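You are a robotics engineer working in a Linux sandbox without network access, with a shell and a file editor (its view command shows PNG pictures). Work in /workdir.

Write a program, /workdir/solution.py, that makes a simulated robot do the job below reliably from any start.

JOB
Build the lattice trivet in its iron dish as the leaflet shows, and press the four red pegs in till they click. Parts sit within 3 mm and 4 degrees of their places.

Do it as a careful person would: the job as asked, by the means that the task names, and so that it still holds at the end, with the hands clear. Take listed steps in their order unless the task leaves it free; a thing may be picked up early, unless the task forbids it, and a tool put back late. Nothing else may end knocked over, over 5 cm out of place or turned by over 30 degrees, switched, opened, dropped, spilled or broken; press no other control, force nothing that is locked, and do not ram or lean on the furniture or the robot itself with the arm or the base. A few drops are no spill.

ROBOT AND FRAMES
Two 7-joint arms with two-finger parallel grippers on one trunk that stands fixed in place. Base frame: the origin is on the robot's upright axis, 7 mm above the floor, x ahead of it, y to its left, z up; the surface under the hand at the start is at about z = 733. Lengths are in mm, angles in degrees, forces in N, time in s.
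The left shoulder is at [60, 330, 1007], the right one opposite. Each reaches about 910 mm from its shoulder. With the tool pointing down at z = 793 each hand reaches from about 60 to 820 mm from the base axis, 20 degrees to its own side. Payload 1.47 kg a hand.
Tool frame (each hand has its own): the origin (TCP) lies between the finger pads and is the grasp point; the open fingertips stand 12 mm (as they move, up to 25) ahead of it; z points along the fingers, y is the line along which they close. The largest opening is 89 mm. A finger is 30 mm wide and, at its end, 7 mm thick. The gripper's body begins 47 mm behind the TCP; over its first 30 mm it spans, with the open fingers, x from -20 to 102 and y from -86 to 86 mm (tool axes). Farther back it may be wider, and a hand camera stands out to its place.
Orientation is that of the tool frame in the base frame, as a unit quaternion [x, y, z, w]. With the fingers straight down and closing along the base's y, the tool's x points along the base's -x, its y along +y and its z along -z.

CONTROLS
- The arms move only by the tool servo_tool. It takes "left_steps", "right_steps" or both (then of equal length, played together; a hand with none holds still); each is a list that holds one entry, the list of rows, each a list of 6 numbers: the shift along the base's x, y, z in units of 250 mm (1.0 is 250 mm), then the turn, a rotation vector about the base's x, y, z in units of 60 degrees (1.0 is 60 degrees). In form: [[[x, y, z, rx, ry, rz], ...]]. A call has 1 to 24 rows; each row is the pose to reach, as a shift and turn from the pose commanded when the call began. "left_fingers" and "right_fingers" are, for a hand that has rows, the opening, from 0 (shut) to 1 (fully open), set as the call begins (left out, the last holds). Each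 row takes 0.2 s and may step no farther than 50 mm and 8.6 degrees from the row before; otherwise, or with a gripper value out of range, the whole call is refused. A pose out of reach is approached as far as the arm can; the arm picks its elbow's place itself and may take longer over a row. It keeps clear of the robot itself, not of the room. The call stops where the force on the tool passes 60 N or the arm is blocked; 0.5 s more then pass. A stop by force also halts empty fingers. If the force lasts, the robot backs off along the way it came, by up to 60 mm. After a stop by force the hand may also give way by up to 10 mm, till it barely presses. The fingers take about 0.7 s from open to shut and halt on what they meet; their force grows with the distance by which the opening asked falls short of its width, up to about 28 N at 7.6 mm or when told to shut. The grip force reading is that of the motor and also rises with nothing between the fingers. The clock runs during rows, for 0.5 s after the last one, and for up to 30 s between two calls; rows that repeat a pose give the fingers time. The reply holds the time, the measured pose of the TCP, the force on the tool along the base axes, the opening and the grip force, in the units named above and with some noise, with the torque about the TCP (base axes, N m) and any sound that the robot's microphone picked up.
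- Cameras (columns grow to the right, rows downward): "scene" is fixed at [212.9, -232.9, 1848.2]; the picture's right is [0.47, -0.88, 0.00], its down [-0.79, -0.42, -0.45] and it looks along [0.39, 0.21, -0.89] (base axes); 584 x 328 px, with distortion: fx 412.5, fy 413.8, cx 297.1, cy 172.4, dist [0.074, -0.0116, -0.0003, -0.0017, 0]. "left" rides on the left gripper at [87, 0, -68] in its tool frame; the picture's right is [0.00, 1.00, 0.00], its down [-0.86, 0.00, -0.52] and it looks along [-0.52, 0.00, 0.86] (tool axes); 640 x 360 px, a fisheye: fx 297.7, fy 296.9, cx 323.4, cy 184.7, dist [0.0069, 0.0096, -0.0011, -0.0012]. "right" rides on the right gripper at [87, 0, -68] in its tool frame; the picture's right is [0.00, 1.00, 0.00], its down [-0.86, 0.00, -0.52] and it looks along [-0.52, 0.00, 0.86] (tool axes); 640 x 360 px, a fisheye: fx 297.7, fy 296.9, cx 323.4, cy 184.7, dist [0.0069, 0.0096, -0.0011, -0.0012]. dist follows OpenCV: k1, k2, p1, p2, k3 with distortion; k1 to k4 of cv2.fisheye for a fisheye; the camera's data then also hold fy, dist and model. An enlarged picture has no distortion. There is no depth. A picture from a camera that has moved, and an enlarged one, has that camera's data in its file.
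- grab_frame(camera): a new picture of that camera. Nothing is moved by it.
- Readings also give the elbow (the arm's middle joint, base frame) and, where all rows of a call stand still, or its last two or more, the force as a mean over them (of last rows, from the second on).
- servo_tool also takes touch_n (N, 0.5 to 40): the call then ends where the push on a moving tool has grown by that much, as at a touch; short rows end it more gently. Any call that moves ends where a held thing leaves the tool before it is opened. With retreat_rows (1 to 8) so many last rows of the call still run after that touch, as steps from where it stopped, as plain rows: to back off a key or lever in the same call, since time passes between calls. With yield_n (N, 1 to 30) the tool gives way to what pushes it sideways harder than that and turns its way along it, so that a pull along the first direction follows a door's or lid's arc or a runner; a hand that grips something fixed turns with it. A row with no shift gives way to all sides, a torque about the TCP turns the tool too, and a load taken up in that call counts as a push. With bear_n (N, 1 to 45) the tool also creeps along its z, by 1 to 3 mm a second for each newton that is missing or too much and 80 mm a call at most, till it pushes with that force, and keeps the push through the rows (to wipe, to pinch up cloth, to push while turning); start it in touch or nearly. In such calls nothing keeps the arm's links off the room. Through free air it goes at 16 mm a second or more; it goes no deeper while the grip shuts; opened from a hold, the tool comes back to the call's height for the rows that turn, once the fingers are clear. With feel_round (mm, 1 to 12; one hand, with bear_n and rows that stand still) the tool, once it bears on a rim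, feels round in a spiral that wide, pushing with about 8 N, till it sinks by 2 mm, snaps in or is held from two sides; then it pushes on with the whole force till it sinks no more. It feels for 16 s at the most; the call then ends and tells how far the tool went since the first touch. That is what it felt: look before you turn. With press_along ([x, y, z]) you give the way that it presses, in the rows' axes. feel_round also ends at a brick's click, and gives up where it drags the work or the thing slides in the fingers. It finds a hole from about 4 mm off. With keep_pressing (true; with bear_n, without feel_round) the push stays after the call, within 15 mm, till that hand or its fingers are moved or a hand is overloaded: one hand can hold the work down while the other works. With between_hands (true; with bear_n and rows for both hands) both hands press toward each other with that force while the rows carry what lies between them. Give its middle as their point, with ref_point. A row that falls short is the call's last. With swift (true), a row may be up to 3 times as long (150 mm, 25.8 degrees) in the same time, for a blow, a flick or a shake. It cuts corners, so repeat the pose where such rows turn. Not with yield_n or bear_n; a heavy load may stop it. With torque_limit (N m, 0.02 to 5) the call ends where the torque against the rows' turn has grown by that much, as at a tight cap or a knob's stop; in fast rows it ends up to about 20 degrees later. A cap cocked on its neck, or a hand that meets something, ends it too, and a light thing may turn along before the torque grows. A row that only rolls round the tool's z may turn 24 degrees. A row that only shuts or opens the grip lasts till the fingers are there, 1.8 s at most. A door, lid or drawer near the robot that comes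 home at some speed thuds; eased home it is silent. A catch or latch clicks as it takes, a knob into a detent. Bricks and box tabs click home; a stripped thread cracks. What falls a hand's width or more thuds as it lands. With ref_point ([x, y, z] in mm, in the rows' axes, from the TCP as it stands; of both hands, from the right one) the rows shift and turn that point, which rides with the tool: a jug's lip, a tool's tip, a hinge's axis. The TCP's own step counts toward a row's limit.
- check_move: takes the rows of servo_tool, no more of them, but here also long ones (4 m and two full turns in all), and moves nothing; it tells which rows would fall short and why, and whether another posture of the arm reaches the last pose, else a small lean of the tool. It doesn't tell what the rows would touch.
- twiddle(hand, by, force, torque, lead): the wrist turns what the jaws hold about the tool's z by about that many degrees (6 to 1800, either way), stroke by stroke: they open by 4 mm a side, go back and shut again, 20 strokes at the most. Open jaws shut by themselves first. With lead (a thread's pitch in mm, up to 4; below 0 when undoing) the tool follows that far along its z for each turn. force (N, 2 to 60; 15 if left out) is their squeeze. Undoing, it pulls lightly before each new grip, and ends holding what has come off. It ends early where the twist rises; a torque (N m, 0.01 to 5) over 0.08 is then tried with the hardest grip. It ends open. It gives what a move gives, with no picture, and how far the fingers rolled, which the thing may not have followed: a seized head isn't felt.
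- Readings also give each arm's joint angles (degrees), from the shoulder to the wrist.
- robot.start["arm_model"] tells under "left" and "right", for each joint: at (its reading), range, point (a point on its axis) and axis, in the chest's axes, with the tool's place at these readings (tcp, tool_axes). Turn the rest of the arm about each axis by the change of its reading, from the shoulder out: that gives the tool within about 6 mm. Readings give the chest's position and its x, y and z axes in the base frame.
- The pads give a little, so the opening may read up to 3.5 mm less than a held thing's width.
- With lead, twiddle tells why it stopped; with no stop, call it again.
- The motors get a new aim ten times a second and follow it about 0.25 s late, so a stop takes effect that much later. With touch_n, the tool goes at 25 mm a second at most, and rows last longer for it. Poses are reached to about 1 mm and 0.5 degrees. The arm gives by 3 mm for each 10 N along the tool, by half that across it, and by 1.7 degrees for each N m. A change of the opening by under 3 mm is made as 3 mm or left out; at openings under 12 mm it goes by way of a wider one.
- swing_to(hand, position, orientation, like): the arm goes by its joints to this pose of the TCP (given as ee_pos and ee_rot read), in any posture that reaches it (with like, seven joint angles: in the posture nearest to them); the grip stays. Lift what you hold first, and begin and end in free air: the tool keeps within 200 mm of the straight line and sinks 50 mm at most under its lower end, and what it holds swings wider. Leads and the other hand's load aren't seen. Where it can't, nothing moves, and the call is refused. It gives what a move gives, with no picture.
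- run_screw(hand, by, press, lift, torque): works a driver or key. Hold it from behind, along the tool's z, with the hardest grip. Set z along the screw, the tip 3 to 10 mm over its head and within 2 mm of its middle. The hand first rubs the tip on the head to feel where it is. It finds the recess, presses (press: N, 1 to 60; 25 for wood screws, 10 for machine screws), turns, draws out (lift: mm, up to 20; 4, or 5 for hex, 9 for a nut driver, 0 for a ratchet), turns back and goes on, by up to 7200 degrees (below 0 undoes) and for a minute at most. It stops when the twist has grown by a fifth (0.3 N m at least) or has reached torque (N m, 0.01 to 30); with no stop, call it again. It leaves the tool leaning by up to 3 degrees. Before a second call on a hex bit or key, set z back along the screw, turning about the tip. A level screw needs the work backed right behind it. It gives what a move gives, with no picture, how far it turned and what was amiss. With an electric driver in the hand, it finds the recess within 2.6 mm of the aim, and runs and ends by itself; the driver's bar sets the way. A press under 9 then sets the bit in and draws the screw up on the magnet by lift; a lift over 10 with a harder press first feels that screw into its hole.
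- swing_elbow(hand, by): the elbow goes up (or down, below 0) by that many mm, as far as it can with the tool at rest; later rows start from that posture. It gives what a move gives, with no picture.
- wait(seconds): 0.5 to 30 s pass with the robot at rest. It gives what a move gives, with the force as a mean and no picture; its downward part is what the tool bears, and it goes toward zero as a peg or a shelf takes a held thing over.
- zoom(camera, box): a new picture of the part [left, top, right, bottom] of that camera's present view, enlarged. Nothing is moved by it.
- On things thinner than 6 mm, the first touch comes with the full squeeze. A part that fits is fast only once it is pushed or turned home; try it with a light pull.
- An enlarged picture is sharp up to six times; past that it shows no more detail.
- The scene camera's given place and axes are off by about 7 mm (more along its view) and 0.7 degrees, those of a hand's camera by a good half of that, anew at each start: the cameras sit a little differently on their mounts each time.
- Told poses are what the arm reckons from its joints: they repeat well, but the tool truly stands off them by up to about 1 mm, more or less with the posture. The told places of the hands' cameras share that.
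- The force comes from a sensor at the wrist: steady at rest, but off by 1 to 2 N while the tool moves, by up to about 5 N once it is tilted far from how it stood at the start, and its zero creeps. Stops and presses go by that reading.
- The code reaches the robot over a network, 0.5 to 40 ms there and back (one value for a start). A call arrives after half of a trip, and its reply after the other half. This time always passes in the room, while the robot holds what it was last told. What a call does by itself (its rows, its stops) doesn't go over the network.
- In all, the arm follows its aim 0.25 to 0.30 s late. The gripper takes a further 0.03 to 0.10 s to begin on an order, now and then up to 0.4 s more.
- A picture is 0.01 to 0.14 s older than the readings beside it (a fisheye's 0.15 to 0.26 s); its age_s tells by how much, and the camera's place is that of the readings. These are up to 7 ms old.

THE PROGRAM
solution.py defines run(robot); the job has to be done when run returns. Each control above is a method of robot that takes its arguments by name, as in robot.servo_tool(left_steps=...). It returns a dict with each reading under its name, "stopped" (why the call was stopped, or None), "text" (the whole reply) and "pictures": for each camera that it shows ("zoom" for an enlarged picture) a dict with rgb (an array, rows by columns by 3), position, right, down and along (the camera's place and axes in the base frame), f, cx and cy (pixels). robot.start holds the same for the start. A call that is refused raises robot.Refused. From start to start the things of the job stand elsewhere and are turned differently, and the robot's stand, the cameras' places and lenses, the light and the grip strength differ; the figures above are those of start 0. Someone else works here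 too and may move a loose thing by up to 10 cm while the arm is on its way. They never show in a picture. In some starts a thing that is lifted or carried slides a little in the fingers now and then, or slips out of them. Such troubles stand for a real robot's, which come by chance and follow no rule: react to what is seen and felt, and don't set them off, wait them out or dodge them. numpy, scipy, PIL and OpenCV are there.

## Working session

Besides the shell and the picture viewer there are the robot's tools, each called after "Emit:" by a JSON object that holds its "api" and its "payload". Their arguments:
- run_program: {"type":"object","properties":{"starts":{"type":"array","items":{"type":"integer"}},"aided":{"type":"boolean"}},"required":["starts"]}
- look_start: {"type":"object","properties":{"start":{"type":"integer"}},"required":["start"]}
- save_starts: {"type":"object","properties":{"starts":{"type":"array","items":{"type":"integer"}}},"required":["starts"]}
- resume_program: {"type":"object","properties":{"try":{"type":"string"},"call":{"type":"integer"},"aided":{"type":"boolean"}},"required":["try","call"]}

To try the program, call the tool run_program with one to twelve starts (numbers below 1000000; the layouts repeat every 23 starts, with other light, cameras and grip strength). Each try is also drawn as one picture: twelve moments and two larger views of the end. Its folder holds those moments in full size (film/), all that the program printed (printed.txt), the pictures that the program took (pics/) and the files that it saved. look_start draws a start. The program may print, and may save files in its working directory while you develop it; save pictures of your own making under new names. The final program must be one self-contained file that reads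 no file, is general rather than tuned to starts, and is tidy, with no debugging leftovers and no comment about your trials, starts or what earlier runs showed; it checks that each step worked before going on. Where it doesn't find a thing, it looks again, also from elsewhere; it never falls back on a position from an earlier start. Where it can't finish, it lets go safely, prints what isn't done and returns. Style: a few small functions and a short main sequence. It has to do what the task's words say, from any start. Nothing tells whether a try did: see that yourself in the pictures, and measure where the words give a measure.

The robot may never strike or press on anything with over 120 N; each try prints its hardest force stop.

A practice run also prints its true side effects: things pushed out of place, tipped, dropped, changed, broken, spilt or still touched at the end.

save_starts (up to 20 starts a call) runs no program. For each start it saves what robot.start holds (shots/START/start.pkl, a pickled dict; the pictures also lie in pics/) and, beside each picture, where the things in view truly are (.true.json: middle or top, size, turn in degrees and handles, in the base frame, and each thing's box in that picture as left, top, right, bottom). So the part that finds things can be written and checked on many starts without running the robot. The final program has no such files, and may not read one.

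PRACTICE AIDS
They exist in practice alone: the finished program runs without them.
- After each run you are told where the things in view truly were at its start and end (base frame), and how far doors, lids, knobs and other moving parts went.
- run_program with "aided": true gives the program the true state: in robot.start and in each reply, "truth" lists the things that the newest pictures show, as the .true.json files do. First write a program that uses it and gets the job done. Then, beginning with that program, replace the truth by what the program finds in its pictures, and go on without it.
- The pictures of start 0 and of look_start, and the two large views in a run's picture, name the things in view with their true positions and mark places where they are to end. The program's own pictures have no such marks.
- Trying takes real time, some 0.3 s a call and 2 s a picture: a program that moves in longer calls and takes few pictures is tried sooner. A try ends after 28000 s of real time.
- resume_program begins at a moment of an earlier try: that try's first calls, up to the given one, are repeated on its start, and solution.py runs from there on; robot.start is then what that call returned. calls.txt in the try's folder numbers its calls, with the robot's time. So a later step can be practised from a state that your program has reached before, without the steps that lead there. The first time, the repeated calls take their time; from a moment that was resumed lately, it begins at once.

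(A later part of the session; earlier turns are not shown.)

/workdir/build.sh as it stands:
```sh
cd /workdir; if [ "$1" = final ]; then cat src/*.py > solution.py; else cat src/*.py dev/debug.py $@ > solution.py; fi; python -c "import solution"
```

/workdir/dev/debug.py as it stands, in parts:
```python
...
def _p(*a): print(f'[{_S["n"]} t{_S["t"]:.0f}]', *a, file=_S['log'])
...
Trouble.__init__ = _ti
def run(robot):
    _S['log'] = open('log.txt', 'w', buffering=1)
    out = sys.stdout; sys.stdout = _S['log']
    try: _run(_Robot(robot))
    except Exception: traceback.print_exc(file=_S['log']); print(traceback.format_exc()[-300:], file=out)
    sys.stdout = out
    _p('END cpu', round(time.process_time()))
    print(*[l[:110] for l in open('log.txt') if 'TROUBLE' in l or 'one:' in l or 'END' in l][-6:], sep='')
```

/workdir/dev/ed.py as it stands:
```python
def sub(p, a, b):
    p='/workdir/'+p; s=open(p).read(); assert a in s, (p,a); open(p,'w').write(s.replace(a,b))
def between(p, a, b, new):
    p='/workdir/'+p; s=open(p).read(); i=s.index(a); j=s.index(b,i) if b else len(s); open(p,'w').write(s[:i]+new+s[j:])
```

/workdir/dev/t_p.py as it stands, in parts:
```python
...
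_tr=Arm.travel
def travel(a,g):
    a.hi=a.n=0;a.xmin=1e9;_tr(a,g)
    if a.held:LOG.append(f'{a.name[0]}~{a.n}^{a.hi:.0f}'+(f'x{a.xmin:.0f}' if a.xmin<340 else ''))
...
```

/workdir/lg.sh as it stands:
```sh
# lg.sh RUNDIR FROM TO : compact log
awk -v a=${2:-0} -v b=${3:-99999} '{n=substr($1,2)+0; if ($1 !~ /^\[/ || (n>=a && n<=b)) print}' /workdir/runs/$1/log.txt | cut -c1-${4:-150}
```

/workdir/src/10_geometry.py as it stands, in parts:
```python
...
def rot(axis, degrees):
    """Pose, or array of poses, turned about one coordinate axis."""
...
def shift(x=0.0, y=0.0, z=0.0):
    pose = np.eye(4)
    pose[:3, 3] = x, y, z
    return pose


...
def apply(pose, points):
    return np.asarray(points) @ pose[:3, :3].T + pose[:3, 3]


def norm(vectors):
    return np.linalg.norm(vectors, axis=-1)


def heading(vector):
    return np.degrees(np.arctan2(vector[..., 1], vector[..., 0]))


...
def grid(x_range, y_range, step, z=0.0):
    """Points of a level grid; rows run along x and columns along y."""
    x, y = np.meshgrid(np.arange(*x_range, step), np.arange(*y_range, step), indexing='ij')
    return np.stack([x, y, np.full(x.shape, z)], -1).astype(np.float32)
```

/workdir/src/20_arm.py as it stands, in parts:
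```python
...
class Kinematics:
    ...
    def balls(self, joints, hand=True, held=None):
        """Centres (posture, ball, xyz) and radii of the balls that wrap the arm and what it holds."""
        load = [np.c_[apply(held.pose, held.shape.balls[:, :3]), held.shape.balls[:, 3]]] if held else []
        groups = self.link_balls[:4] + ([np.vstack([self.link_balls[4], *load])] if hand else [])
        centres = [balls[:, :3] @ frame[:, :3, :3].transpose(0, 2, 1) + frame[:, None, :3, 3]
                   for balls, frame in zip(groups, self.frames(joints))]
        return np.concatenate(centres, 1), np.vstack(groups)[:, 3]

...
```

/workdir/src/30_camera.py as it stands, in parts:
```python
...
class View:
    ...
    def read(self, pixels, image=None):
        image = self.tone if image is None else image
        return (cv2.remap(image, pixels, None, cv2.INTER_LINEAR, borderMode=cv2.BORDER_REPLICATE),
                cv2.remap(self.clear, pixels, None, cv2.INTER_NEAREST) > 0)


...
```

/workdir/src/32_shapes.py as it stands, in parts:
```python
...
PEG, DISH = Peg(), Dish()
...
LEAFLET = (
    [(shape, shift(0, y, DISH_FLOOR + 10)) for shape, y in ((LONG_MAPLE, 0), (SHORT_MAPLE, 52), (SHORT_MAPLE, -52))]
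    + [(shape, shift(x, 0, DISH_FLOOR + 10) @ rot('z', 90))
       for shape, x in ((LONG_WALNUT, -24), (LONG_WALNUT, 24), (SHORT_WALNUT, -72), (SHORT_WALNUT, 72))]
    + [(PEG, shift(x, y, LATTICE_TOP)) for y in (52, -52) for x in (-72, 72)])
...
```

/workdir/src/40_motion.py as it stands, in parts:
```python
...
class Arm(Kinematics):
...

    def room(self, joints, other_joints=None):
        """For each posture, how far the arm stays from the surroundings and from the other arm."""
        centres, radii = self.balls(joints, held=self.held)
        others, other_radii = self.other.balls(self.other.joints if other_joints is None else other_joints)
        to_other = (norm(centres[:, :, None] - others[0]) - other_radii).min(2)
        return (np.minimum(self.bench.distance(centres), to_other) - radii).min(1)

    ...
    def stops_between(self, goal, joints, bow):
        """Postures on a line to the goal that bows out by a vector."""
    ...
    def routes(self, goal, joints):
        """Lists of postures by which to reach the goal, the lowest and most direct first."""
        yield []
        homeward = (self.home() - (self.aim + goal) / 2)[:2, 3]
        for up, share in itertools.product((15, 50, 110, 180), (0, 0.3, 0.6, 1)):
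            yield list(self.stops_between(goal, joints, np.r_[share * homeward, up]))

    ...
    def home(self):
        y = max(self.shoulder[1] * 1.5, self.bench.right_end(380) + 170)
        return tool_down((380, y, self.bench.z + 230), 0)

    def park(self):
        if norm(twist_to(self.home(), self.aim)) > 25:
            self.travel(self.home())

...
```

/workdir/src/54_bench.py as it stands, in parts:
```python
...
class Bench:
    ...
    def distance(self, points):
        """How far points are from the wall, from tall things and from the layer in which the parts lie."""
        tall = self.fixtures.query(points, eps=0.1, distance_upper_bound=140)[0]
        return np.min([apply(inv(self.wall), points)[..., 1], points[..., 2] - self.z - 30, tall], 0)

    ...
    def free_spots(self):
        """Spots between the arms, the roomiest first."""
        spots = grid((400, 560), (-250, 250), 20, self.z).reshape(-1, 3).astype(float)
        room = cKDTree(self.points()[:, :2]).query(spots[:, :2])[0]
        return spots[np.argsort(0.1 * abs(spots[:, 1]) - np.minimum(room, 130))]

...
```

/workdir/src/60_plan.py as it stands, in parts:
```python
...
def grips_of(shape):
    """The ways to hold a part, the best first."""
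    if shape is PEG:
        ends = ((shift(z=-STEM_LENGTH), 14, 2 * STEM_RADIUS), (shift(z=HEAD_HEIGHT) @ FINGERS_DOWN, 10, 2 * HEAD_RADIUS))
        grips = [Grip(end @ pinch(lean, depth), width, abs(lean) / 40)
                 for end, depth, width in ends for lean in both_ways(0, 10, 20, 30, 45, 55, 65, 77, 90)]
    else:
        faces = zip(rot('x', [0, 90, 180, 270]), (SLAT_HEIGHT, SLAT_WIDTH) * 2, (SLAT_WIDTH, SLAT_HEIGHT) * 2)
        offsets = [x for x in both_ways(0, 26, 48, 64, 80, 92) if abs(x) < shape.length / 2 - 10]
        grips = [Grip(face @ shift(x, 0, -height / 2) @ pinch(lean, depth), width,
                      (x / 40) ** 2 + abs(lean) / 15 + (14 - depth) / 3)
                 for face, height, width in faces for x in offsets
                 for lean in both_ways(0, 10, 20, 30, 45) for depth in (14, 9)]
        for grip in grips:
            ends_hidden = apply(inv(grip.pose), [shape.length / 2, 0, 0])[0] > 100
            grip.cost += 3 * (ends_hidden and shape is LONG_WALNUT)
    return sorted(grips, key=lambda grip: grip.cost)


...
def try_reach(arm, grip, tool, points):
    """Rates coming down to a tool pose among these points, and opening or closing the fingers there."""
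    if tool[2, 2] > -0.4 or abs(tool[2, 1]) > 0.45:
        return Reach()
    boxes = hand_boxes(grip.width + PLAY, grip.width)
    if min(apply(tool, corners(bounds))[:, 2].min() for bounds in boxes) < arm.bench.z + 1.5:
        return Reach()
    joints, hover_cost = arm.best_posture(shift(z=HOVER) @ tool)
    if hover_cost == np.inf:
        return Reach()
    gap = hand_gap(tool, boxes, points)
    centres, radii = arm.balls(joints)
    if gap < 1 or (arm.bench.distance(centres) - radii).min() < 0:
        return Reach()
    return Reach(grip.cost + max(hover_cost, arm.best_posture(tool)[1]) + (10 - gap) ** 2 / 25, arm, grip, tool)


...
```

```bash
cd /workdir && python - <<'E'
exec(open('dev/ed.py').read())
p='src/40_motion.py'
between(p,"        homeward = ","    def travel",'''        bows = np.array(list(itertools.product((0, -90, -200), (0, 90, -90), (15, 60, 150))))
        for bow in bows[norm(bows * [1, 1, 2]).argsort()]:
            yield list(self.stops_between(goal, joints, bow))

''')
p='src/60_plan.py'
sub(p,'''    centres, radii = arm.balls(joints)
    if gap < 1 or (arm.bench.distance(centres) - radii).min() < 0:
''','''    if gap < 1 or arm.room(joints, arm.other.parked_posture(), loaded=False)[0] < 0:
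''')
sub(p,"width, abs(lean) / 40)","width, abs(lean) / 40 + min(lean ** 2 / 2000, 1.5))")
p='src/40_motion.py'
sub(p,'''other_joints=None):
        """For each posture, how far the arm stays from the surroundings and from the other arm."""
        centres, radii = self.balls(joints, held=self.held)''','''other_joints=None, loaded=True):
        """For each posture, how far the arm stays from the surroundings and from the other arm."""
        centres, radii = self.balls(joints, held=loaded and self.held)''')
sub(p,'''    def park(self):''','''    def parked_posture(self):
        return np.array([heading(self.home()[:3, 3] - self.shoulder), -25, 0, 140, 0, 65, 0]) * self.signs

    def park(self):''')
sub('src/54_bench.py',"grid((400, 560), (-250, 250)","grid((380, 560), (-250, 250)")
sub('src/54_bench.py',"0.1 * abs(spots[:, 1])","0.3 * norm(spots[:, :2] - [460, 20])")
E
cat > /tmp/r.sh <<'E'
export OMP_NUM_THREADS=1; cd /workdir; python dev/t_p.py x 0 1 2 3 > /tmp/a.txt 2>&1 & python dev/t_p.py x 4 5 7 11 > /tmp/b.txt 2>&1; wait
E
timeout 570 bash /tmp/r.sh;  cat /tmp/a.txt /tmp/b.txt | grep -v "lean0 x-\?[026]* .~1^[0-9]* press" | cut -c1-170
```

```text
0 2 take r [532. 251.] c2.5 lean10 x-29 r~1^94 press c4.2 0s
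0 6 take r [ 890. -340.] c13.1 lean38 x-31 r~3^109 press c2.0 4s
0 7 take l [574. 303.] c0.0 lean0 x0 meet c5.7 21s [450. 132. 893.] lean0 l~3^164 r~2^160 press c2.0 44s
0 8 take r [403. -15.] c0.0 lean0 x0 meet c5.8 16s [420.   6. 893.] lean0 r~3^161 l~3^162 press c2.0 34s
0 9 take l [781. 337.] c0.3 lean10 x-3 meet c5.7 16s [422.  54. 895.] lean0 l~3^164 r~3^167 press c2.0 25s
0 10 take l [759. 404.] c0.3 lean0 x0 meet c6.4 15s [411.  52. 895.] lean10 l~3^174 r~2^160 press c2.0 21s
1 4 take r [ 751. -592.] c5.1 lean20 x22 r~3^110 press c2.0 1s
1 7 take l [ 469. -194.] c0.0 lean0 x0 meet c5.9 12s [450.  52. 906.] lean0 l~3^165 r~2^160 press c2.0 25s
1 8 take l [639.  87.] c0.0 lean0 x0 meet c5.9 12s [450.  52. 906.] lean0 l~3^172 r~2^160 press c2.0 22s
1 9 take l [867.  16.] c3.4 lean45 x-6 meet c4.4 9s [466.  52. 864.] lean0 l~3^123 r~2^134 press c2.0 15s
1 10 take r [875. -10.] c3.5 lean55 x-9 meet c7.4 5s [465.  10. 869.] lean45 r~3^126 l~2^128 press c2.0 8s
2 2 take r [655. 104.] c0.9 lean10 x-3 r~1^93 press c2.1 0s
2 4 take r [ 714. -521.] c3.6 lean0 x26 r~2^101 press c2.0 1s
2 7 take r [611.  -3.] c0.0 lean0 x0 meet c6.5 6s [465.   8. 862.] lean45 r~3^122 l~2^122 press c2.0 17s
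2 8 take l [600. 203.] c0.0 lean0 x0 meet c5.9 12s [450.  52. 904.] lean0 l~3^168 r~2^160 press c2.0 22s
2 9 take l [801. 199.] c0.4 lean10 x-3 meet c5.8 12s [462.  54. 905.] lean0 l~3^161 r~3^164 press c2.0 18s
2 10 take l [792.  22.] c0.7 lean20 x-4 meet c5.4 12s [452.  52. 858.] lean10 l~3^160 r~2^127 press c2.0 16s
3 0 take r [619. 159.] c0.8 lean10 x-3 r~1^94 press c2.0 0s
3 7 take l [528.  90.] c0.0 lean0 x0 meet c5.9 12s [450.  52. 898.] lean0 l~3^169 r~2^160 press c2.0 25s
3 8 take l [677.  55.] c0.0 lean0 x0 meet c5.9 12s [452.  53. 898.] lean10 l~3^171 r~2^160 press c2.0 24s
3 9 take r [492. 178.] c0.0 lean0 x0 meet c6.6 3s [465.   8. 856.] lean45 r~3^122 l~3^121 press c2.0 9s
3 10 take r [775.  30.] c0.9 lean20 x-4 meet c5.7 8s [471.   9. 853.] lean20 r~3^122 l~3^137 press c2.0 12s
4 0 take l [656. 176.] c2.5 lean20 x4 l~5^148 press c2.1 1s
4 1 take r [565. 199.] c1.0 lean10 x-3 r~1^94 press c2.1 1s
4 2 take r [610. 173.] c1.3 lean10 x-3 r~1^94 press c2.3 0s
4 6 take r [ 862. -361.] c5.0 lean30 x-31 r~2^106 press c2.0 2s
4 7 take r [494. 123.] c0.0 lean0 x0 meet c6.6 9s [452.   7. 911.] lean20 r~3^174 l~2^158 press c2.0 23s
4 8 take l [331. 135.] c0.0 lean0 x0 meet c5.9 12s [450.  52. 907.] lean0 l~3^166x331 r~2^160 press c2.0 24s
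4 9 take l [782. 257.] c0.3 lean10 x-3 meet c5.8 11s [451.  52. 909.] lean0 l~3^171 JUMP42 r~2^164 press c2.0 17s
4 10 take l [817. 160.] c2.0 lean20 x-4 meet c5.4 11s [452.  52. 862.] lean10 l~3^160 r~2^128 press c3.0 14s
5 6 take r [ 691. -424.] c3.9 lean0 x26 r~3^101 press c2.0 2s
5 7 take l [659. 115.] c0.0 lean0 x0 meet c5.7 16s [490. 172. 907.] lean0 l~3^163 r~2^160 press c2.0 33s
5 8 take l [455.  19.] c0.0 lean0 x0 meet c6.0 13s [412.  53. 907.] lean10 l~3^167 r~2^160 press c2.0 27s
5 9 take l [879. 143.] c2.2 lean45 x-6 meet c4.4 10s [426.  52. 864.] lean0 l~3^123 r~2^135 press c2.0 19s
5 10 take l [860. 173.] c2.5 lean30 x5 meet c5.5 11s [427.  53. 907.] lean10 l~3^160 r~2^155 press c3.0 15s
7 7 take l [530.  64.] c0.0 lean0 x0 meet c5.9 13s [470.  72. 898.] lean0 l~3^168 r~2^160 press c2.0 30s
7 8 take r [373.   1.] c0.0 lean0 x0 meet c6.1 12s [432.   9. 898.] lean10 r~2^160 l~3^175 press c2.0 26s
7 9 take r [517. 166.] c0.0 lean0 x0 meet c6.7 7s [425.   7. 901.] lean30 r~2^163 l~3^158 press c2.0 15s
7 10 take l [737. 179.] c0.0 lean0 x0 meet c6.0 13s [412.  53. 898.] lean10 l~3^173 r~2^160 press c2.0 18s
11 0 take l [644. 172.] c1.0 lean10 x-3 l~1^94 press c2.0 0s
11 3 take r [ 706. -425.] c3.0 lean0 x26 r~2^101 press c2.0 2s
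11 7 take l [608.  98.] c0.0 lean0 x0 meet c6.0 11s [430.  52. 904.] lean0 l~3^170 r~2^160 press c2.0 25s
11 8 take l [820. 294.] c0.7 lean10 x-3 meet c5.9 12s [432.  53. 905.] lean10 l~3^172 r~2^165 press c2.0 24s
11 9 take l [868. 195.] c1.2 lean30 x-5 meet c4.8 11s [434.  53. 858.] lean0 l~3^127 r~2^129 press c2.0 18s
11 10 take l [675. 119.] c3.8 lean0 x20 meet c4.0 6s [452.  47. 866.] lean0 l~3^122 r~1^135 press c2.0 10s
```

```bash
cd /workdir && python - <<'E'
exec(open('dev/ed.py').read())
sub('dev/debug.py',"    sys.stdout = out\n",'''    sys.stdout = out
    try: _judge(robot)
    except Exception as e: _p('nojudge', e)
''')
sub('dev/debug.py',"def run(robot):",'''def _judge(robot):
    T = robot.grab_frame(camera='scene')['truth']
    d = [o for o in T if o['name'].endswith('dish')][0]
    F = shift(*d['centre'][:2], d['foot_top_z'][0]) @ rot('z', d['yaw'])
    E = []
    for sh, pl in LEAFLET:
        p = apply(F @ pl, [0, 0, -3.75 * (sh is PEG)])
        o = min((o for o in T if o['name'].endswith(sh.name)), key=lambda o: norm(p - o['centre']))
        E.append(np.r_[(o['centre'] - p) @ F[:3, :3], (sh is not PEG) * ((heading((F @ pl)[:3, 0]) - o['yaw'] + 90) % 180 - 90)])
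    E = np.array(E); _p('errors', E.round(1).tolist())
    _p('END judge', norm(E[:, :3]).max().round(1), 'mm', abs(E[:, 3]).max().round(1), 'deg pegs z', E[7:, 2].round(1))
def run(robot):''')
sub('dev/debug.py',"[-6:]","[-7:]")
E
bash build.sh
```

```text
(no output)
```

Emit:
{"api": "run_program", "payload": {"starts": [0,1,2,3,5,6], "aided": true}}

```text
start 0: the program ran to its end; ended at 1010 s after 600 calls; force stops 0; side effects: none; picture: runs/017_start0/film.png
truly, at the start (base frame, mm): short maple slat middle [532.0, 251.0, 743.0], turned -74.0 degrees; long maple slat middle [633.0, 277.0, 743.0], turned -85.0 degrees; short maple slat middle [431.0, 119.0, 743.0], turned -106.0 degrees; short walnut slat middle [641.0, -288.0, 743.0], turned -68.0 degrees; long walnut slat middle [450.0, -263.0, 743.0], turned -50.0 degrees; long walnut slat middle [714.0, -324.0, 743.0], turned -82.0 degrees; short walnut slat middle [890.0, -340.0, 743.0], turned 117.0 degrees; red peg middle [574.0, 303.0, 747.0], turned -122.0 degrees; red peg middle [759.0, 404.0, 747.0], turned 171.0 degrees; red peg middle [781.0, 337.0, 747.0], turned -30.0 degrees; red peg middle [403.0, -16.0, 747.0], turned 129.0 degrees; setting wheel middle [507.0, 483.0, 738.0], turned -85.0 degrees; peg block middle [700.0, 269.0, 751.0], turned -85.0 degrees; mill crank middle [571.0, 506.0, 749.0], turned -85.0 degrees; trivet dish middle [667.0, -25.0, 741.0], turned -85.0 degrees; thumb nut middle [499.0, 539.0, 739.0], turned -85.0 degrees
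truly, at the end (base frame, mm): short maple slat middle [719.0, -20.0, 750.0], turned -85.0 degrees; long maple slat middle [668.0, -24.0, 750.0], turned -85.0 degrees; short maple slat middle [616.0, -29.0, 750.0], turned -85.0 degrees; short walnut slat middle [674.0, -96.0, 750.0], turned 5.0 degrees; long walnut slat middle [670.0, -48.0, 750.0], turned 5.0 degrees; long walnut slat middle [665.0, -1.0, 750.0], turned -175.0 degrees; short walnut slat middle [661.0, 47.0, 750.0], turned -175.0 degrees; red peg middle [622.0, -101.0, 757.0], turned 54.0 degrees; red peg middle [726.0, -92.0, 758.0], turned -56.0 degrees; red peg middle [713.0, 52.0, 758.0], turned -53.0 degrees; red peg middle [609.0, 42.0, 758.0], turned -166.0 degrees; thumb nut middle [499.0, 539.0, 739.0], turned -85.0 degrees; setting wheel middle [507.0, 483.0, 738.0], turned -85.0 degrees; thumb nut middle [494.0, 595.0, 739.0], turned -85.0 degrees; burr spindle middle [561.0, 616.0, 798.0], turned -85.0 degrees; mill crank middle [571.0, 506.0, 749.0], turned -85.0 degrees
[113 t218] TROUBLE the short maple slat slipped out of the right hand
Done: the lattice is built and all four pegs have clicked.
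[599 t1010] END cpu 217

start 1: the program ran to its end; ended at 855 s after 552 calls; force stops 0; side effects: none; picture: runs/017_start1/film.png
truly, at the start (base frame, mm): short maple slat middle [595.0, 42.0, 757.0], turned 85.0 degrees; long maple slat middle [693.0, 10.0, 757.0], turned -100.0 degrees; short maple slat middle [492.0, -19.0, 757.0], turned -103.0 degrees; short walnut slat middle [532.0, -583.0, 757.0], turned -78.0 degrees; long walnut slat middle [386.0, -443.0, 757.0], turned -38.0 degrees; long walnut slat middle [750.0, -592.0, 757.0], turned 23.0 degrees; short walnut slat middle [627.0, -591.0, 757.0], turned -101.0 degrees; red peg middle [874.0, -11.0, 762.0], turned 164.0 degrees; red peg middle [638.0, 87.0, 762.0], turned 140.0 degrees; red peg middle [866.0, 16.0, 762.0], turned -144.0 degrees; red peg middle [468.0, -194.0, 762.0], turned 149.0 degrees; thumb nut middle [703.0, 468.0, 754.0], turned -101.0 degrees; thumb nut middle [692.0, 414.0, 754.0], turned -101.0 degrees; thumb nut middle [681.0, 359.0, 754.0], turned -101.0 degrees; ring burr middle [767.0, 440.0, 761.0], turned -101.0 degrees; burr spindle middle [751.0, 360.0, 813.0], turned -101.0 degrees
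truly, at the end (base frame, mm): short maple slat middle [722.0, -295.0, 764.0], turned 79.0 degrees; long maple slat middle [671.0, -284.0, 764.0], turned -101.0 degrees; short maple slat middle [620.0, -274.0, 764.0], turned -101.0 degrees; short walnut slat middle [657.0, -355.0, 764.0], turned -11.0 degrees; long walnut slat middle [666.0, -308.0, 764.0], turned -11.0 degrees; long walnut slat middle [675.0, -261.0, 764.0], turned -11.0 degrees; short walnut slat middle [685.0, -214.0, 764.0], turned -11.0 degrees; red peg middle [735.0, -224.0, 771.0], turned -97.0 degrees; red peg middle [605.0, -345.0, 771.0], turned 85.0 degrees; red peg middle [707.0, -365.0, 771.0], turned 45.0 degrees; red peg middle [633.0, -204.0, 772.0], turned 98.0 degrees; thumb nut middle [692.0, 414.0, 754.0], turned -101.0 degrees; thumb nut middle [703.0, 468.0, 754.0], turned -101.0 degrees; thumb nut middle [681.0, 359.0, 754.0], turned -101.0 degrees; thumb nut middle [670.0, 304.0, 754.0], turned -101.0 degrees; trivet dish middle [670.0, -285.0, 756.0], turned -101.0 degrees
Done: the lattice is built and all four pegs have clicked.
[551 t855] END judge 1.8 mm 0.0 deg pegs z [0.8 0.8 1.8 0.8]
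[551 t855] END cpu 146

start 2: the program ran to its end; ended at 951 s after 583 calls; force stops 0; side effects: none; picture: runs/017_start2/film.png
truly, at the start (base frame, mm): short maple slat middle [434.0, -243.0, 753.0], turned -80.0 degrees; long maple slat middle [433.0, 134.0, 753.0], turned 84.0 degrees; short maple slat middle [655.0, 104.0, 753.0], turned -101.0 degrees; short walnut slat middle [505.0, -487.0, 753.0], turned -118.0 degrees; long walnut slat middle [422.0, -374.0, 753.0], turned 176.0 degrees; long walnut slat middle [714.0, -521.0, 753.0], turned -75.0 degrees; short walnut slat middle [601.0, -466.0, 753.0], turned -99.0 degrees; red peg middle [600.0, 203.0, 758.0], turned 91.0 degrees; red peg middle [801.0, 199.0, 758.0], turned 86.0 degrees; red peg middle [792.0, 22.0, 758.0], turned 94.0 degrees; red peg middle [611.0, -4.0, 758.0], turned 74.0 degrees; trivet dish middle [651.0, -217.0, 752.0], turned -96.0 degrees; setting wheel middle [597.0, 312.0, 748.0], turned -96.0 degrees
truly, at the end (base frame, mm): short maple slat middle [599.0, -211.0, 760.0], turned -96.0 degrees; long maple slat middle [651.0, -217.0, 760.0], turned 84.0 degrees; short maple slat middle [703.0, -223.0, 760.0], turned -96.0 degrees; short walnut slat middle [643.0, -288.0, 760.0], turned 174.0 degrees; long walnut slat middle [649.0, -241.0, 760.0], turned 174.0 degrees; long walnut slat middle [654.0, -193.0, 760.0], turned -6.0 degrees; short walnut slat middle [659.0, -145.0, 760.0], turned -7.0 degrees; red peg middle [591.0, -283.0, 768.0], turned 173.0 degrees; red peg middle [694.0, -295.0, 769.0], turned 163.0 degrees; red peg middle [710.0, -152.0, 769.0], turned 142.0 degrees; red peg middle [607.0, -140.0, 768.0], turned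 10.0 degrees; thumb nut middle [614.0, 480.0, 750.0], turned -96.0 degrees; thumb nut middle [607.0, 425.0, 750.0], turned -96.0 degrees; thumb nut middle [620.0, 536.0, 750.0], turned -96.0 degrees; thumb nut middle [601.0, 369.0, 750.0], turned -96.0 degrees; burr spindle middle [677.0, 432.0, 809.0], turned -96.0 degrees
[75 t165] TROUBLE the long maple slat is no longer where it was
Done: the lattice is built and all four pegs have clicked.
[582 t951] END cpu 192

start 3: the program ran to its end; ended at 941 s after 567 calls; force stops 0; side effects: none; picture: runs/017_start3/film.png
truly, at the start (base frame, mm): short maple slat middle [417.0, 64.0, 746.0], turned 18.0 degrees; long maple slat middle [620.0, 158.0, 746.0], turned -95.0 degrees; short maple slat middle [443.0, -105.0, 746.0], turned 127.0 degrees; short walnut slat middle [702.0, -420.0, 746.0], turned 97.0 degrees; long walnut slat middle [416.0, -454.0, 746.0], turned -107.0 degrees; long walnut slat middle [591.0, -459.0, 746.0], turned -93.0 degrees; short walnut slat middle [533.0, -409.0, 746.0], turned -89.0 degrees; red peg middle [677.0, 54.0, 751.0], turned 72.0 degrees; red peg middle [492.0, 178.0, 751.0], turned -143.0 degrees; red peg middle [528.0, 90.0, 751.0], turned -169.0 degrees; red peg middle [775.0, 29.0, 751.0], turned 20.0 degrees; peg block middle [737.0, 127.0, 747.0], turned -94.0 degrees; trivet dish middle [654.0, -158.0, 745.0], turned -94.0 degrees; setting wheel middle [582.0, 370.0, 741.0], turned -94.0 degrees; mill crank middle [649.0, 381.0, 753.0], turned -94.0 degrees; thumb nut middle [584.0, 427.0, 743.0], turned -94.0 degrees
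truly, at the end (base frame, mm): short maple slat middle [603.0, -153.0, 753.0], turned 86.0 degrees; long maple slat middle [655.0, -157.0, 753.0], turned -94.0 degrees; short maple slat middle [706.0, -161.0, 753.0], turned -94.0 degrees; short walnut slat middle [649.0, -229.0, 753.0], turned 176.0 degrees; long walnut slat middle [653.0, -181.0, 753.0], turned 176.0 degrees; long walnut slat middle [657.0, -133.0, 753.0], turned 176.0 degrees; short walnut slat middle [660.0, -85.0, 753.0], turned -4.0 degrees; red peg middle [701.0, -233.0, 761.0], turned 71.0 degrees; red peg middle [597.0, -225.0, 760.0], turned 96.0 degrees; red peg middle [608.0, -82.0, 761.0], turned 86.0 degrees; red peg middle [712.0, -90.0, 760.0], turned -84.0 degrees; thumb nut middle [589.0, 482.0, 743.0], turned -94.0 degrees; thumb nut middle [584.0, 427.0, 743.0], turned -94.0 degrees; thumb nut middle [593.0, 538.0, 743.0], turned -94.0 degrees; thumb nut middle [597.0, 594.0, 743.0], turned -94.0 degrees; setting wheel middle [582.0, 370.0, 741.0], turned -94.0 degrees
[382 t656] TROUBLE the red peg slipped out of the left hand
Done: the lattice is built and all four pegs have clicked.
[566 t941] END cpu 190

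start 5: the program ran to its end; ended at 1145 s after 705 calls; force stops 0; side effects: none; picture: runs/017_start5/film.png
truly, at the start (base frame, mm): short maple slat middle [359.0, 205.0, 758.0], turned 120.0 degrees; long maple slat middle [637.0, 210.0, 758.0], turned -89.0 degrees; short maple slat middle [568.0, 184.0, 758.0], turned 79.0 degrees; short walnut slat middle [690.0, -423.0, 758.0], turned -113.0 degrees; long walnut slat middle [441.0, -421.0, 758.0], turned 34.0 degrees; long walnut slat middle [646.0, -293.0, 758.0], turned 12.0 degrees; short walnut slat middle [422.0, -195.0, 758.0], turned 71.0 degrees; red peg middle [659.0, 115.0, 763.0], turned 137.0 degrees; red peg middle [455.0, 19.0, 763.0], turned -166.0 degrees; red peg middle [859.0, 173.0, 763.0], turned -152.0 degrees; red peg middle [878.0, 143.0, 763.0], turned 58.0 degrees; peg block middle [707.0, 212.0, 766.0], turned -89.0 degrees; setting wheel middle [530.0, 439.0, 753.0], turned -89.0 degrees; mill crank middle [595.0, 457.0, 765.0], turned -89.0 degrees; trivet dish middle [651.0, -79.0, 757.0], turned -89.0 degrees; thumb nut middle [527.0, 496.0, 755.0], turned -89.0 degrees
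truly, at the end (base frame, mm): short maple slat middle [600.0, -81.0, 765.0], turned 91.0 degrees; long maple slat middle [652.0, -80.0, 765.0], turned -89.0 degrees; short maple slat middle [704.0, -79.0, 765.0], turned 91.0 degrees; short walnut slat middle [651.0, -8.0, 765.0], turned -179.0 degrees; long walnut slat middle [652.0, -56.0, 765.0], turned 1.0 degrees; long walnut slat middle [653.0, -104.0, 765.0], turned 1.0 degrees; short walnut slat middle [654.0, -152.0, 765.0], turned 1.0 degrees; red peg middle [598.0, -9.0, 773.0], turned 150.0 degrees; red peg middle [601.0, -153.0, 773.0], turned 33.0 degrees; red peg middle [705.0, -151.0, 773.0], turned 93.0 degrees; red peg middle [703.0, -7.0, 773.0], turned -164.0 degrees; thumb nut middle [527.0, 496.0, 755.0], turned -89.0 degrees; thumb nut middle [526.0, 552.0, 755.0], turned -89.0 degrees; setting wheel middle [530.0, 439.0, 753.0], turned -89.0 degrees; thumb nut middle [525.0, 608.0, 755.0], turned -89.0 degrees; burr spindle middle [594.0, 568.0, 814.0], turned -89.0 degrees
[166 t296] TROUBLE the long walnut slat is no longer where it was
[616 t1004] TROUBLE a peg did not click
Done: the lattice is built and all four pegs have clicked.
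[704 t1145] END cpu 238

start 6: the program ran to its end; ended at 1318 s after 826 calls; force stops 0; side effects: none; picture: runs/017_start6/film.png
truly, at the start (base frame, mm): short maple slat middle [552.0, 174.0, 741.0], turned -92.0 degrees; long maple slat middle [660.0, 203.0, 741.0], turned -93.0 degrees; short maple slat middle [487.0, 263.0, 741.0], turned 67.0 degrees; short walnut slat middle [356.0, -283.0, 741.0], turned 74.0 degrees; long walnut slat middle [543.0, -406.0, 741.0], turned -92.0 degrees; long walnut slat middle [775.0, -434.0, 741.0], turned -94.0 degrees; short walnut slat middle [633.0, -389.0, 741.0], turned 69.0 degrees; red peg middle [773.0, 47.0, 746.0], turned -109.0 degrees; red peg middle [878.0, 91.0, 746.0], turned -88.0 degrees; red peg middle [699.0, 320.0, 746.0], turned 115.0 degrees; red peg middle [587.0, 215.0, 746.0], turned 140.0 degrees; trivet dish middle [659.0, -120.0, 740.0], turned -92.0 degrees; setting wheel middle [560.0, 403.0, 736.0], turned -92.0 degrees; mill crank middle [627.0, 419.0, 748.0], turned -92.0 degrees; peg block middle [727.0, 169.0, 749.0], turned -92.0 degrees; thumb nut middle [560.0, 460.0, 738.0], turned -92.0 degrees
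truly, at the end (base frame, mm): short maple slat middle [607.0, -118.0, 748.0], turned -91.0 degrees; long maple slat middle [659.0, -119.0, 748.0], turned -92.0 degrees; short maple slat middle [711.0, -121.0, 748.0], turned 88.0 degrees; short walnut slat middle [657.0, -191.0, 748.0], turned -2.0 degrees; long walnut slat middle [658.0, -143.0, 748.0], turned 178.0 degrees; long walnut slat middle [659.0, -95.0, 748.0], turned 178.0 degrees; short walnut slat middle [661.0, -48.0, 748.0], turned -2.0 degrees; red peg middle [709.0, -193.0, 756.0], turned 63.0 degrees; red peg middle [713.0, -49.0, 755.0], turned -12.0 degrees; red peg middle [609.0, -46.0, 756.0], turned -85.0 degrees; red peg middle [605.0, -190.0, 756.0], turned 127.0 degrees; thumb nut middle [562.0, 516.0, 738.0], turned -92.0 degrees; thumb nut middle [560.0, 460.0, 738.0], turned -92.0 degrees; thumb nut middle [563.0, 572.0, 738.0], turned -92.0 degrees; setting wheel middle [560.0, 403.0, 736.0], turned -92.0 degrees; burr spindle middle [630.0, 529.0, 797.0], turned -92.0 degrees
[106 t210] TROUBLE the short maple slat is no longer where it was
[365 t600] TROUBLE the short walnut slat does not go into its place
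[732 t1174] TROUBLE a peg did not click
Done: the lattice is built and all four pegs have clicked.
[825 t1318] END cpu 262
```

```bash
cd /workdir; for s in 0 1 2 3 5 6; do echo -n "$s: "; grep PRESS runs/017_start$s/log.txt | awk '{printf "%s%s:%.1f ", $2, substr($3,1,1), $4}'; echo; done; bash lg.sh 017_start5 588 616 130; bash lg.sh 017_start6 708 732 130
```

```text
0: 0F:-0.5 1F:-1.0 2F:0.1 3F:0.0 4F:0.1 5F:0.1 6F:0.1 7T:1.0 8T:3.0 9T:2.6 10T:2.6 
1: 0F:-1.0 1F:-0.6 2F:-0.2 3F:0.1 4F:0.1 5F:-1.0 6F:0.8 7T:-0.2 8T:0.7 9T:0.5 10T:1.1 
2: 0F:-0.2 1F:-0.6 2F:-0.3 3F:-0.3 4F:-0.0 5F:-0.3 6F:0.3 7T:1.0 8T:2.5 9T:1.9 10T:2.3 
3: 0F:0.6 1F:0.5 2F:1.2 3F:0.9 4F:0.7 5F:0.1 6F:1.3 7T:1.1 8T:0.9 9T:2.0 10T:1.9 
5: 0F:-0.5 1F:-0.7 2F:0.4 3F:0.2 4F:-0.0 5F:0.3 6F:-0.8 7T:1.9 8T:0.6 9T:2.6 10F:4.5 10T:1.0 
6: 0F:-0.4 1F:-0.4 2F:0.2 3F:0.5 4F:0.1 5F:-0.2 6F:1.1 7T:2.2 8T:1.4 9T:0.7 10F:8.8 10T:1.0 
PRESS 0 False -0.5101486749994137
PRESS 1 False -0.7266096657403978
PRESS 2 False 0.44845283584834306
Setback: the long walnut slat is no longer where it was.
PRESS 3 False 0.23415982653023093
PRESS 4 False -0.04476517518764922
PRESS 5 False 0.31518686947765673
PRESS 6 False -0.7748920176633192
PRESS 7 True 1.8564323733452284
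PRESS 8 True 0.6028515321175973
PRESS 9 True 2.621324539072134
[588 t975]     servo l  [711.6 -15.4 823.4] F [-0.1 -0.5  6.6] w 0.0  
[589 t976]     servo l  [711.4 -15.7 821.8] F [-0.1 -0.6  6.6] w 0.0  
[590 t977]     servo l  [711.9 -16.2 820.1] F [ 0.4 -0.5  7.3] w 0.0  
[591 t978]     servo l  [712.6 -16.7 819.9] F [ 0.5 -0.8  8.4] w 0.0  
[592 t979]     servo l  [713.2 -17.5 819.5] F [ 0.6 -0.9 10.1] w 0.0  
[593 t980]     servo l  [713.3 -17.5 819.5] F [-0.8 -0.5 12.7] w 0.0  
[594 t981]     servo l  [713.3 -17.5 819.5] F [-1.5 -0.2 13.8] w 0.0  
[595 t982]     servo l  [713.3 -17.5 819.4] F [-2.8  0.6 16.3] w 0.0  
[596 t983]     servo l  [713.2 -17.5 819.4] F [-2.8  1.6 18.4] w 0.0  
[597 t984]     servo l  [713.2 -17.6 819.3] F [-4.1  2.3 20.6] w 0.0  
[598 t985]     servo l  [713.2 -17.5 819.2] F [-4.   1.7 22.4] w 0.0  
[599 t986]     servo l  [713.1 -17.4 819.2] F [-3.3  0.8 24. ] w 0.0  
[600 t987]     servo l  [713.  -17.4 819.1] F [-3.   1.4 26.1] w 0.0  
[601 t988]     servo l  [713.  -17.5 819. ] F [-4.3  2.2 28.6] w 0.0  
[602 t989]     servo l  [712.8 -17.4 819. ] F [-3.3  2.  29.7] w 0.0  
[603 t990]     servo l  [712.7 -17.4 818.8] F [-2.8  1.3 31.1] w 0.0  
[604 t991]     servo l  [712.7 -17.4 818.7] F [-4.2  2.  33.4] w 0.0  
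[605 t992]     servo l  [712.6 -17.3 818.6] F [-2.1  1.3 34.7] w 0.0  
[606 t993]     servo l  [712.7 -17.  818.3] F [-1.  -0.3  2.4] w 0.0  the arm was blocked; the com
[607 t994]     servo l  [712.8 -17.  818. ] F [-1.3  0.2  4.1] w 0.0  
[608 t995]     servo l  [712.8 -17.1 818. ] F [-2.6  0.9  6.3] w 0.0  
[609 t996]     servo l  [713.1 -17.3 817.9] F [-3.5  1.3  8.5] w 0.0  
[610 t997]     servo l  [713.  -17.2 818. ] F [-2.8  1.3 10. ] w 0.0  
[611 t998]     servo l  [713.  -17.3 817.9] F [-4.   2.  12.4] w 0.0  
[612 t999]     servo l  [712.9 -17.3 818. ] F [-1.8  1.1 13.7] w 0.0  
[613 t1000]     servo l  [712.9 -17.3 817.9] F [-3.3  1.7 16.1] w 0.0  
[614 t1001]     servo l  [712.9 -17.3 817.9] F [-2.6  1.1 17.9] w 0.0  
[615 t1003]     servo l  [712.9 -17.3 818. ] F [-1.1 -0.1  3.5] w 0.0  
[616 t1004]     servo l  [713.4 -17.5 867.7] F [-0.3 -0.2  0.6] w 0.0  
PRESS 10 False 4.528125612336908
[616 t1004] TROUBLE a peg did not click
Setback: a peg did not click.
[616 t1004] >> free_hands []
PRESS 10 True 1.0495906345458934
Done: the lattice is built and all four pegs have clicked.
PRESS 0 False -0.36157527780926557
Setback: the short maple slat is no longer where it was.
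PRESS 1 False -0.3637685541003748
PRESS 2 False 0.18959544340509638
PRESS 3 False 0.45905571909781884
PRESS 4 False 0.12714444325422392
PRESS 5 False -0.17184444395411447
Setback: the short walnut slat does not go into its place.
PRESS 6 False 1.1153863435145013
PRESS 7 True 2.201119979943087
PRESS 8 True 1.4492329693791817
PRESS 9 True 0.7265244441325649
[708 t1150]     servo r  [714.9 -50.7 808.3] F [-0.5 -1.9 16.8] w 0.0  
[709 t1150]     servo r  [715.  -51.  808.2] F [ 0.  -2.2 18.8] w 0.0  
[710 t1151]     servo r  [715.2 -51.  808.3] F [-1.1 -2.4 21.2] w 0.0  
[711 t1152]     servo r  [715.3 -51.  808.2] F [-1.4 -1.8 23.2] w 0.0  
[712 t1153]     servo r  [715.4 -50.8 808.2] F [-1.3 -2.3 25.2] w 0.0  
[713 t1154]     servo r  [715.5 -50.7 808.3] F [-1.7 -1.8 27. ] w 0.0  
[714 t1155]     servo r  [715.4 -50.8 808.3] F [ 0.1 -0.9 28.9] w 0.0  
[715 t1156]     servo r  [715.5 -50.7 808.3] F [-1.  -1.5 31.3] w 0.0  
[716 t1157]     servo r  [715.7 -50.5 808.3] F [-2.1 -1.8 33.5] w 0.0  
[717 t1158]     servo r  [715.8 -50.5 808.3] F [-0.9 -1.3 35.4] w 0.0  
[718 t1159]     servo r  [716.1 -50.5 808.2] F [-1.7 -1.8 37.6] w 0.0  
[719 t1160]     servo r  [716.7 -50.7 808.5] F [ 0.1 -0.3  3.8] w 0.0  the arm was blocked; the com
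[720 t1161]     servo r  [717.2 -50.7 808.6] F [-0.3 -1.   4.9] w 0.0  
[721 t1162]     servo r  [717.2 -50.4 808.5] F [-0.8 -1.1  6.8] w 0.0  
[722 t1163]     servo r  [717.5 -50.  808.5] F [-1.2 -0.7  8.8] w 0.0  
[723 t1164]     servo r  [717.7 -49.8 808.4] F [-0.1 -0.2 10.4] w 0.0  
[724 t1165]     servo r  [717.2 -50.  808.3] F [-1.2 -0.6 12.8] w 0.0  
[725 t1166]     servo r  [718.1 -49.1 808.1] F [-1.1  0.2 14.3] w 0.0  
[726 t1167]     servo r  [718.4 -48.8 807.9] F [-0.8  0.6 16.3] w 0.0  
[727 t1168]     servo r  [718.8 -48.2 806.3] F [ 2.   1.1 15.3] w 0.0  
[728 t1169]     servo r  [719.7 -48.  805.4] F [ 3.3  1.3 16.1] w 0.0  
[729 t1170]     servo r  [720.  -47.6 805. ] F [ 2.3  1.  18.2] w 0.0  
[730 t1171]     servo r  [720.8 -46.5 803.3] F [ 2.6  1.5 18.2] w 0.0  
[731 t1172]     servo r  [721.1 -46.1 803.4] F [0.4 0.  2.7] w 0.0  
[732 t1174]     servo r  [720.4 -46.2 851.6] F [0.5 0.1 0.2] w 0.0  
PRESS 10 False 8.82969313995659
[732 t1174] TROUBLE a peg did not click
Setback: a peg did not click.
[732 t1174] >> free_hands []
PRESS 10 True 0.9988840542276876
Done: the lattice is built and all four pegs have clicked.
```

```bash
cd /workdir && bash lg.sh 017_start6 326 375 150; grep -B3 TROUBLE runs/017_start[0235]/log.txt | cut -d/ -f3- | cut -c9-170 | head -24
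```

```text
PRESS 0 False -0.36157527780926557
Setback: the short maple slat is no longer where it was.
PRESS 1 False -0.3637685541003748
PRESS 2 False 0.18959544340509638
PRESS 3 False 0.45905571909781884
PRESS 4 False 0.12714444325422392
[326 t552]     servo r {'touch_n': 3} [ 656.1 -190.6  783.9] F [ 0.3 -0.1  0.9] w 0.0  the force on the tool change
[327 t553]     servo r  [ 656.3 -190.5  783.9] F [-0.7 -0.5  3.7] w 0.0  
[328 t554]     servo r  [ 656.3 -190.6  783.8] F [-1.9 -0.1  6.5] w 0.0  
[329 t555]     servo r  [ 656.3 -190.5  783.9] F [0.6 0.  0.8] w 0.0  
[330 t556]     servo r  [ 656.  -190.7  833.5] F [ 0.3 -0.2  0.3] w 0.0  
PRESS 5 False -0.17184444395411447
[330 t556] >> fetch [6]
[330 t556]   plan plan_direct left inf 1.4s 
[330 t556]   plan plan_direct right 3.1 0.3s (array([ 641., -366.,  762.]), array([ 0.,  0., -1.]), array([26.,  0., 21.]), 16.0)
[330 t556] >> take []
[331 t560]     servo r {'right_fingers': 40} [ 656.  -190.6  833.4] F [0.4 0.  0.3] w 40.0  
[332 t562]     swing r  [ 641.2 -365.6  812.6] F [0.4 0.  0.9] w 40.0 [ -5  32   2 100  -2  48 -71] 
[334 t563]   fit 37 look_at_part short walnut slat 1 m=0.85 [ 0.1 -1.3  0.1 -0.   0.   0. ] err [-1.2 -2.1  0.5 -0.5]
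[335 t564]     servo r {'right_fingers': 27} [ 641.4 -365.6  812.6] F [0.5 0.1 0.3] w 26.8  
[336 t566]     servo r {'touch_n': 4} [ 641.3 -367.   792.7] F [0.8 0.2 0.6] w 26.8  
[337 t568]     servo r {'touch_n': 4} [ 641.2 -367.   762.4] F [0.4 0.2 0.4] w 26.8  
[338 t569]     servo r {'right_fingers': 0} [ 641.1 -367.   762.3] F [0.2 0.1 0.5] w 16.0  
[339 t571]     servo r  [ 641.6 -367.   812.4] F [ 0.2  0.1 -0.2] w 16.0  
[339 t571] >> put_in_place [6]
[340 t574]     swing r  [686.4 -47.9 822.3] F [ 0.4 -0.3 -0.1] w 16.0 [25 54 -1 61  1 66 26] 
[342 t575]   fit 38 look_in_hand short walnut slat 1 m=0.86 [-0.2  0.4 -0.1  0.  -0.2 -0.1] err [-1.7 -0.9  0.6 -0.4]
[344 t576]   fit 39 look_at_dish dish 7 m=0.51 [-0.1 -0.3  0.7 -0.1  0.  -0. ] err [-1.   0.5  0.4  0.3]
[344 t576]   fit 40 look_at_dish long maple slat 6 m=0.75 [ 0. -0.  0. -0.  0. -0.] err [-0.9 -1.4  0.9  0.2]
[345 t578]     servo r {'touch_n': 4} [686.3 -48.  795. ] F [ 0.5 -0.1  0.2] w 16.0  
[346 t581]     servo r {'touch_n': 4} [686.1 -47.8 778.2] F [ 0.2 -0.3  0.2] w 16.0  the force on the tool change
[347 t582]     servo r  [686.4 -48.  782.9] F [0.5 0.  0.2] w 16.0  
[348 t582]     servo r {'touch_n': 4} [687.9 -48.1 782.7] F [ 0.4 -0.2  0.4] w 16.0  
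[349 t584]     servo r {'touch_n': 4} [687.9 -48.1 779.8] F [0.3 0.1 1.1] w 16.0  the force on the tool change
[350 t584]     servo r  [687.8 -48.2 783.9] F [0.2 0.2 0.2] w 16.0  
[351 t585]     servo r {'touch_n': 4} [684.6 -48.2 783.7] F [0.5 0.  0. ] w 16.0  
[352 t587]     servo r {'touch_n': 4} [685.4 -48.1 778.1] F [0.6 0.2 0.2] w 16.0  the force on the tool change
[353 t588]     servo r  [685.  -47.7 782.4] F [ 0.6  0.1 -0.1] w 16.0  
[354 t588]     servo r {'touch_n': 4} [686.8 -49.6 782.8] F [0.6 0.8 0. ] w 16.0  
[355 t590]     servo r {'touch_n': 4} [686.7 -49.7 779.4] F [0.1 0.2 0.2] w 16.0  the force on the tool change
[356 t590]     servo r  [686.1 -49.3 783.2] F [0.6 0.2 0.2] w 16.0  
[357 t591]     servo r {'touch_n': 4} [686.8 -47.1 783.6] F [ 1.2 -1.8  0.8] w 16.0  
[358 t593]     servo r {'touch_n': 4} [686.6 -47.  779.2] F [ 0.3 -1.3  0.6] w 16.0  the force on the tool change
[359 t594]     servo r  [687.1 -46.6 783.3] F [ 0.3 -2.2 -0.2] w 16.0  
[360 t594]     servo r {'touch_n': 4} [689.  -47.1 783.4] F [ 0.4 -0.3  0.4] w 16.0  
[361 t596]     servo r {'touch_n': 4} [689.9 -47.8 779.5] F [ 0.1 -0.3  1. ] w 16.0  the force on the tool change
[362 t597]     servo r  [689.8 -47.8 783.3] F [ 0.5 -0.1  0. ] w 16.0  
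[363 t598]     servo r {'touch_n': 4} [684.1 -47.2 784.5] F [2.2 1.1 0.6] w 16.0  
[364 t599]     servo r {'touch_n': 4} [684.3 -47.4 779.1] F [ 1.8 -0.2  1.3] w 16.0  the force on the tool change
[365 t600]     servo r  [683.  -47.2 782.4] F [ 1.3 -0.3 -0.4] w 16.0  
[365 t600] TROUBLE the short walnut slat does not go into its place
Setback: the short walnut slat does not go into its place.
[365 t600] >> free_hands []
[368 t604]     servo r  [683.5 -47.6 833.3] F [ 0.2  0.1 -0.2] w 16.0  
[368 t604] >> set_down []
[369 t606]     swing r  [392.6  72.5 815.4] F [0.4 0.  0.7] w 16.0 [ 51  22  -1 115   1  43 -10] 
[370 t611]     servo r {'touch_n': 3} [393.2  73.1 762.3] F [0.3 0.2 0.5] w 16.0  the force on the tool change
[371 t612]     servo r {'right_fingers': 27} [392.7  72.3 762.4] F [0.2 0.1 0.6] w 27.2  
[372 t614]     servo r  [393.3  72.7 812.5] F [0.3 0.2 0.1] w 27.2  
[373 t616]     swing r  [ 379.6 -380.6  961.3] F [0.3 0.1 0.3] w 27.2 [ -8 -29  -1 145  -1  64  -9] 
[373 t616] >> survey []
[374 t618]     servo r {'right_fingers': 0} [ 380.  -380.1  961.4] F [0.4 0.1 0.3] w 0.0  
[375 t619]     swing r  [ 351.8 -396.1 1042.1] F [0.5 0.6 0.6] w 0.0 [-12 -59   0 157  -1  57   1] 
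PRESS 6 False 1.1153863435145013
PRESS 7 True 2.201119979943087
PRESS 8 True 1.4492329693791817
PRESS 9 True 0.7265244441325649
PRESS 10 False 8.82969313995659
Setback: a peg did not click.
PRESS 10 True 0.9988840542276876
Done: the lattice is built and all four pegs have clicked.
[112 t217]     servo r  [431.8 119.5 813.8] F [ 0.2  0.3 -0.1] w 14.8  
[112 t217] >> put_in_place [1]
[113 t218]     swing r  [432.  119.4 813.5] F [ 0.3 -0.1  0.3] w 0.0 [ 49  32   1  99  -1  49 -22] the held thing left the tool
[113 t218] TROUBLE the short maple slat slipped out of the right hand

[72 t161]     servo r {'right_fingers': 40} [ 379.8 -468.   967.8] F [ 0.1 -0.1  0.3] w 39.9  
[73 t164]     swing r  [432.9 132.3 823.6] F [-0.6  0.2  0.1] w 39.9 [ 49  33   2  96  -1  51 -32] 
[75 t165]   fit 1 look_at_part long maple slat 1 m=0.09 [-3.8  2.2 -0.   0.   0.  -0.2] err [48.9 19.9  0.2 -0.4]
[75 t165] TROUBLE the long maple slat is no longer where it was

[381 t654]     swing l  [523.   54.3 863.1] F [ 0.3 -0.5  0.3] w 6.1 [16 32  0 96 39 75 10] 
[382 t656]     swing l  [447.2  52.9 886.5] F [ 0.2 -0.3  0.1] w 0.0 [ -1  21  10 127  74  77  26] the held thing left the tool
[382 t656] SOUND ['heard: thud']
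[382 t656] TROUBLE the red peg slipped out of the left hand

[163 t293]     servo r {'right_fingers': 40} [704.6 -80.  849.6] F [0.  0.  0.2] w 40.0  
[164 t295]     swing r  [ 671.4 -287.7  829.7] F [-0.2  0.   0.1] w 40.0 [ 4 36  0 90  0 54 -9] 
[166 t296]   fit 18 look_at_part long walnut slat 1 m=0.14 [ 0.4  0.4 -0.  -0.  -0.  -0.1] err [70.5 -2.6  0.1  0.4]
[166 t296] TROUBLE the long walnut slat is no longer where it was

[615 t1003]     servo l  [712.9 -17.3 818. ] F [-1.1 -0.1  3.5] w 0.0  
[616 t1004]     servo l  [713.4 -17.5 867.7] F [-0.3 -0.2  0.6] w 0.0  
PRESS 10 False 4.528125612336908
[616 t1004] TROUBLE a peg did not click
```

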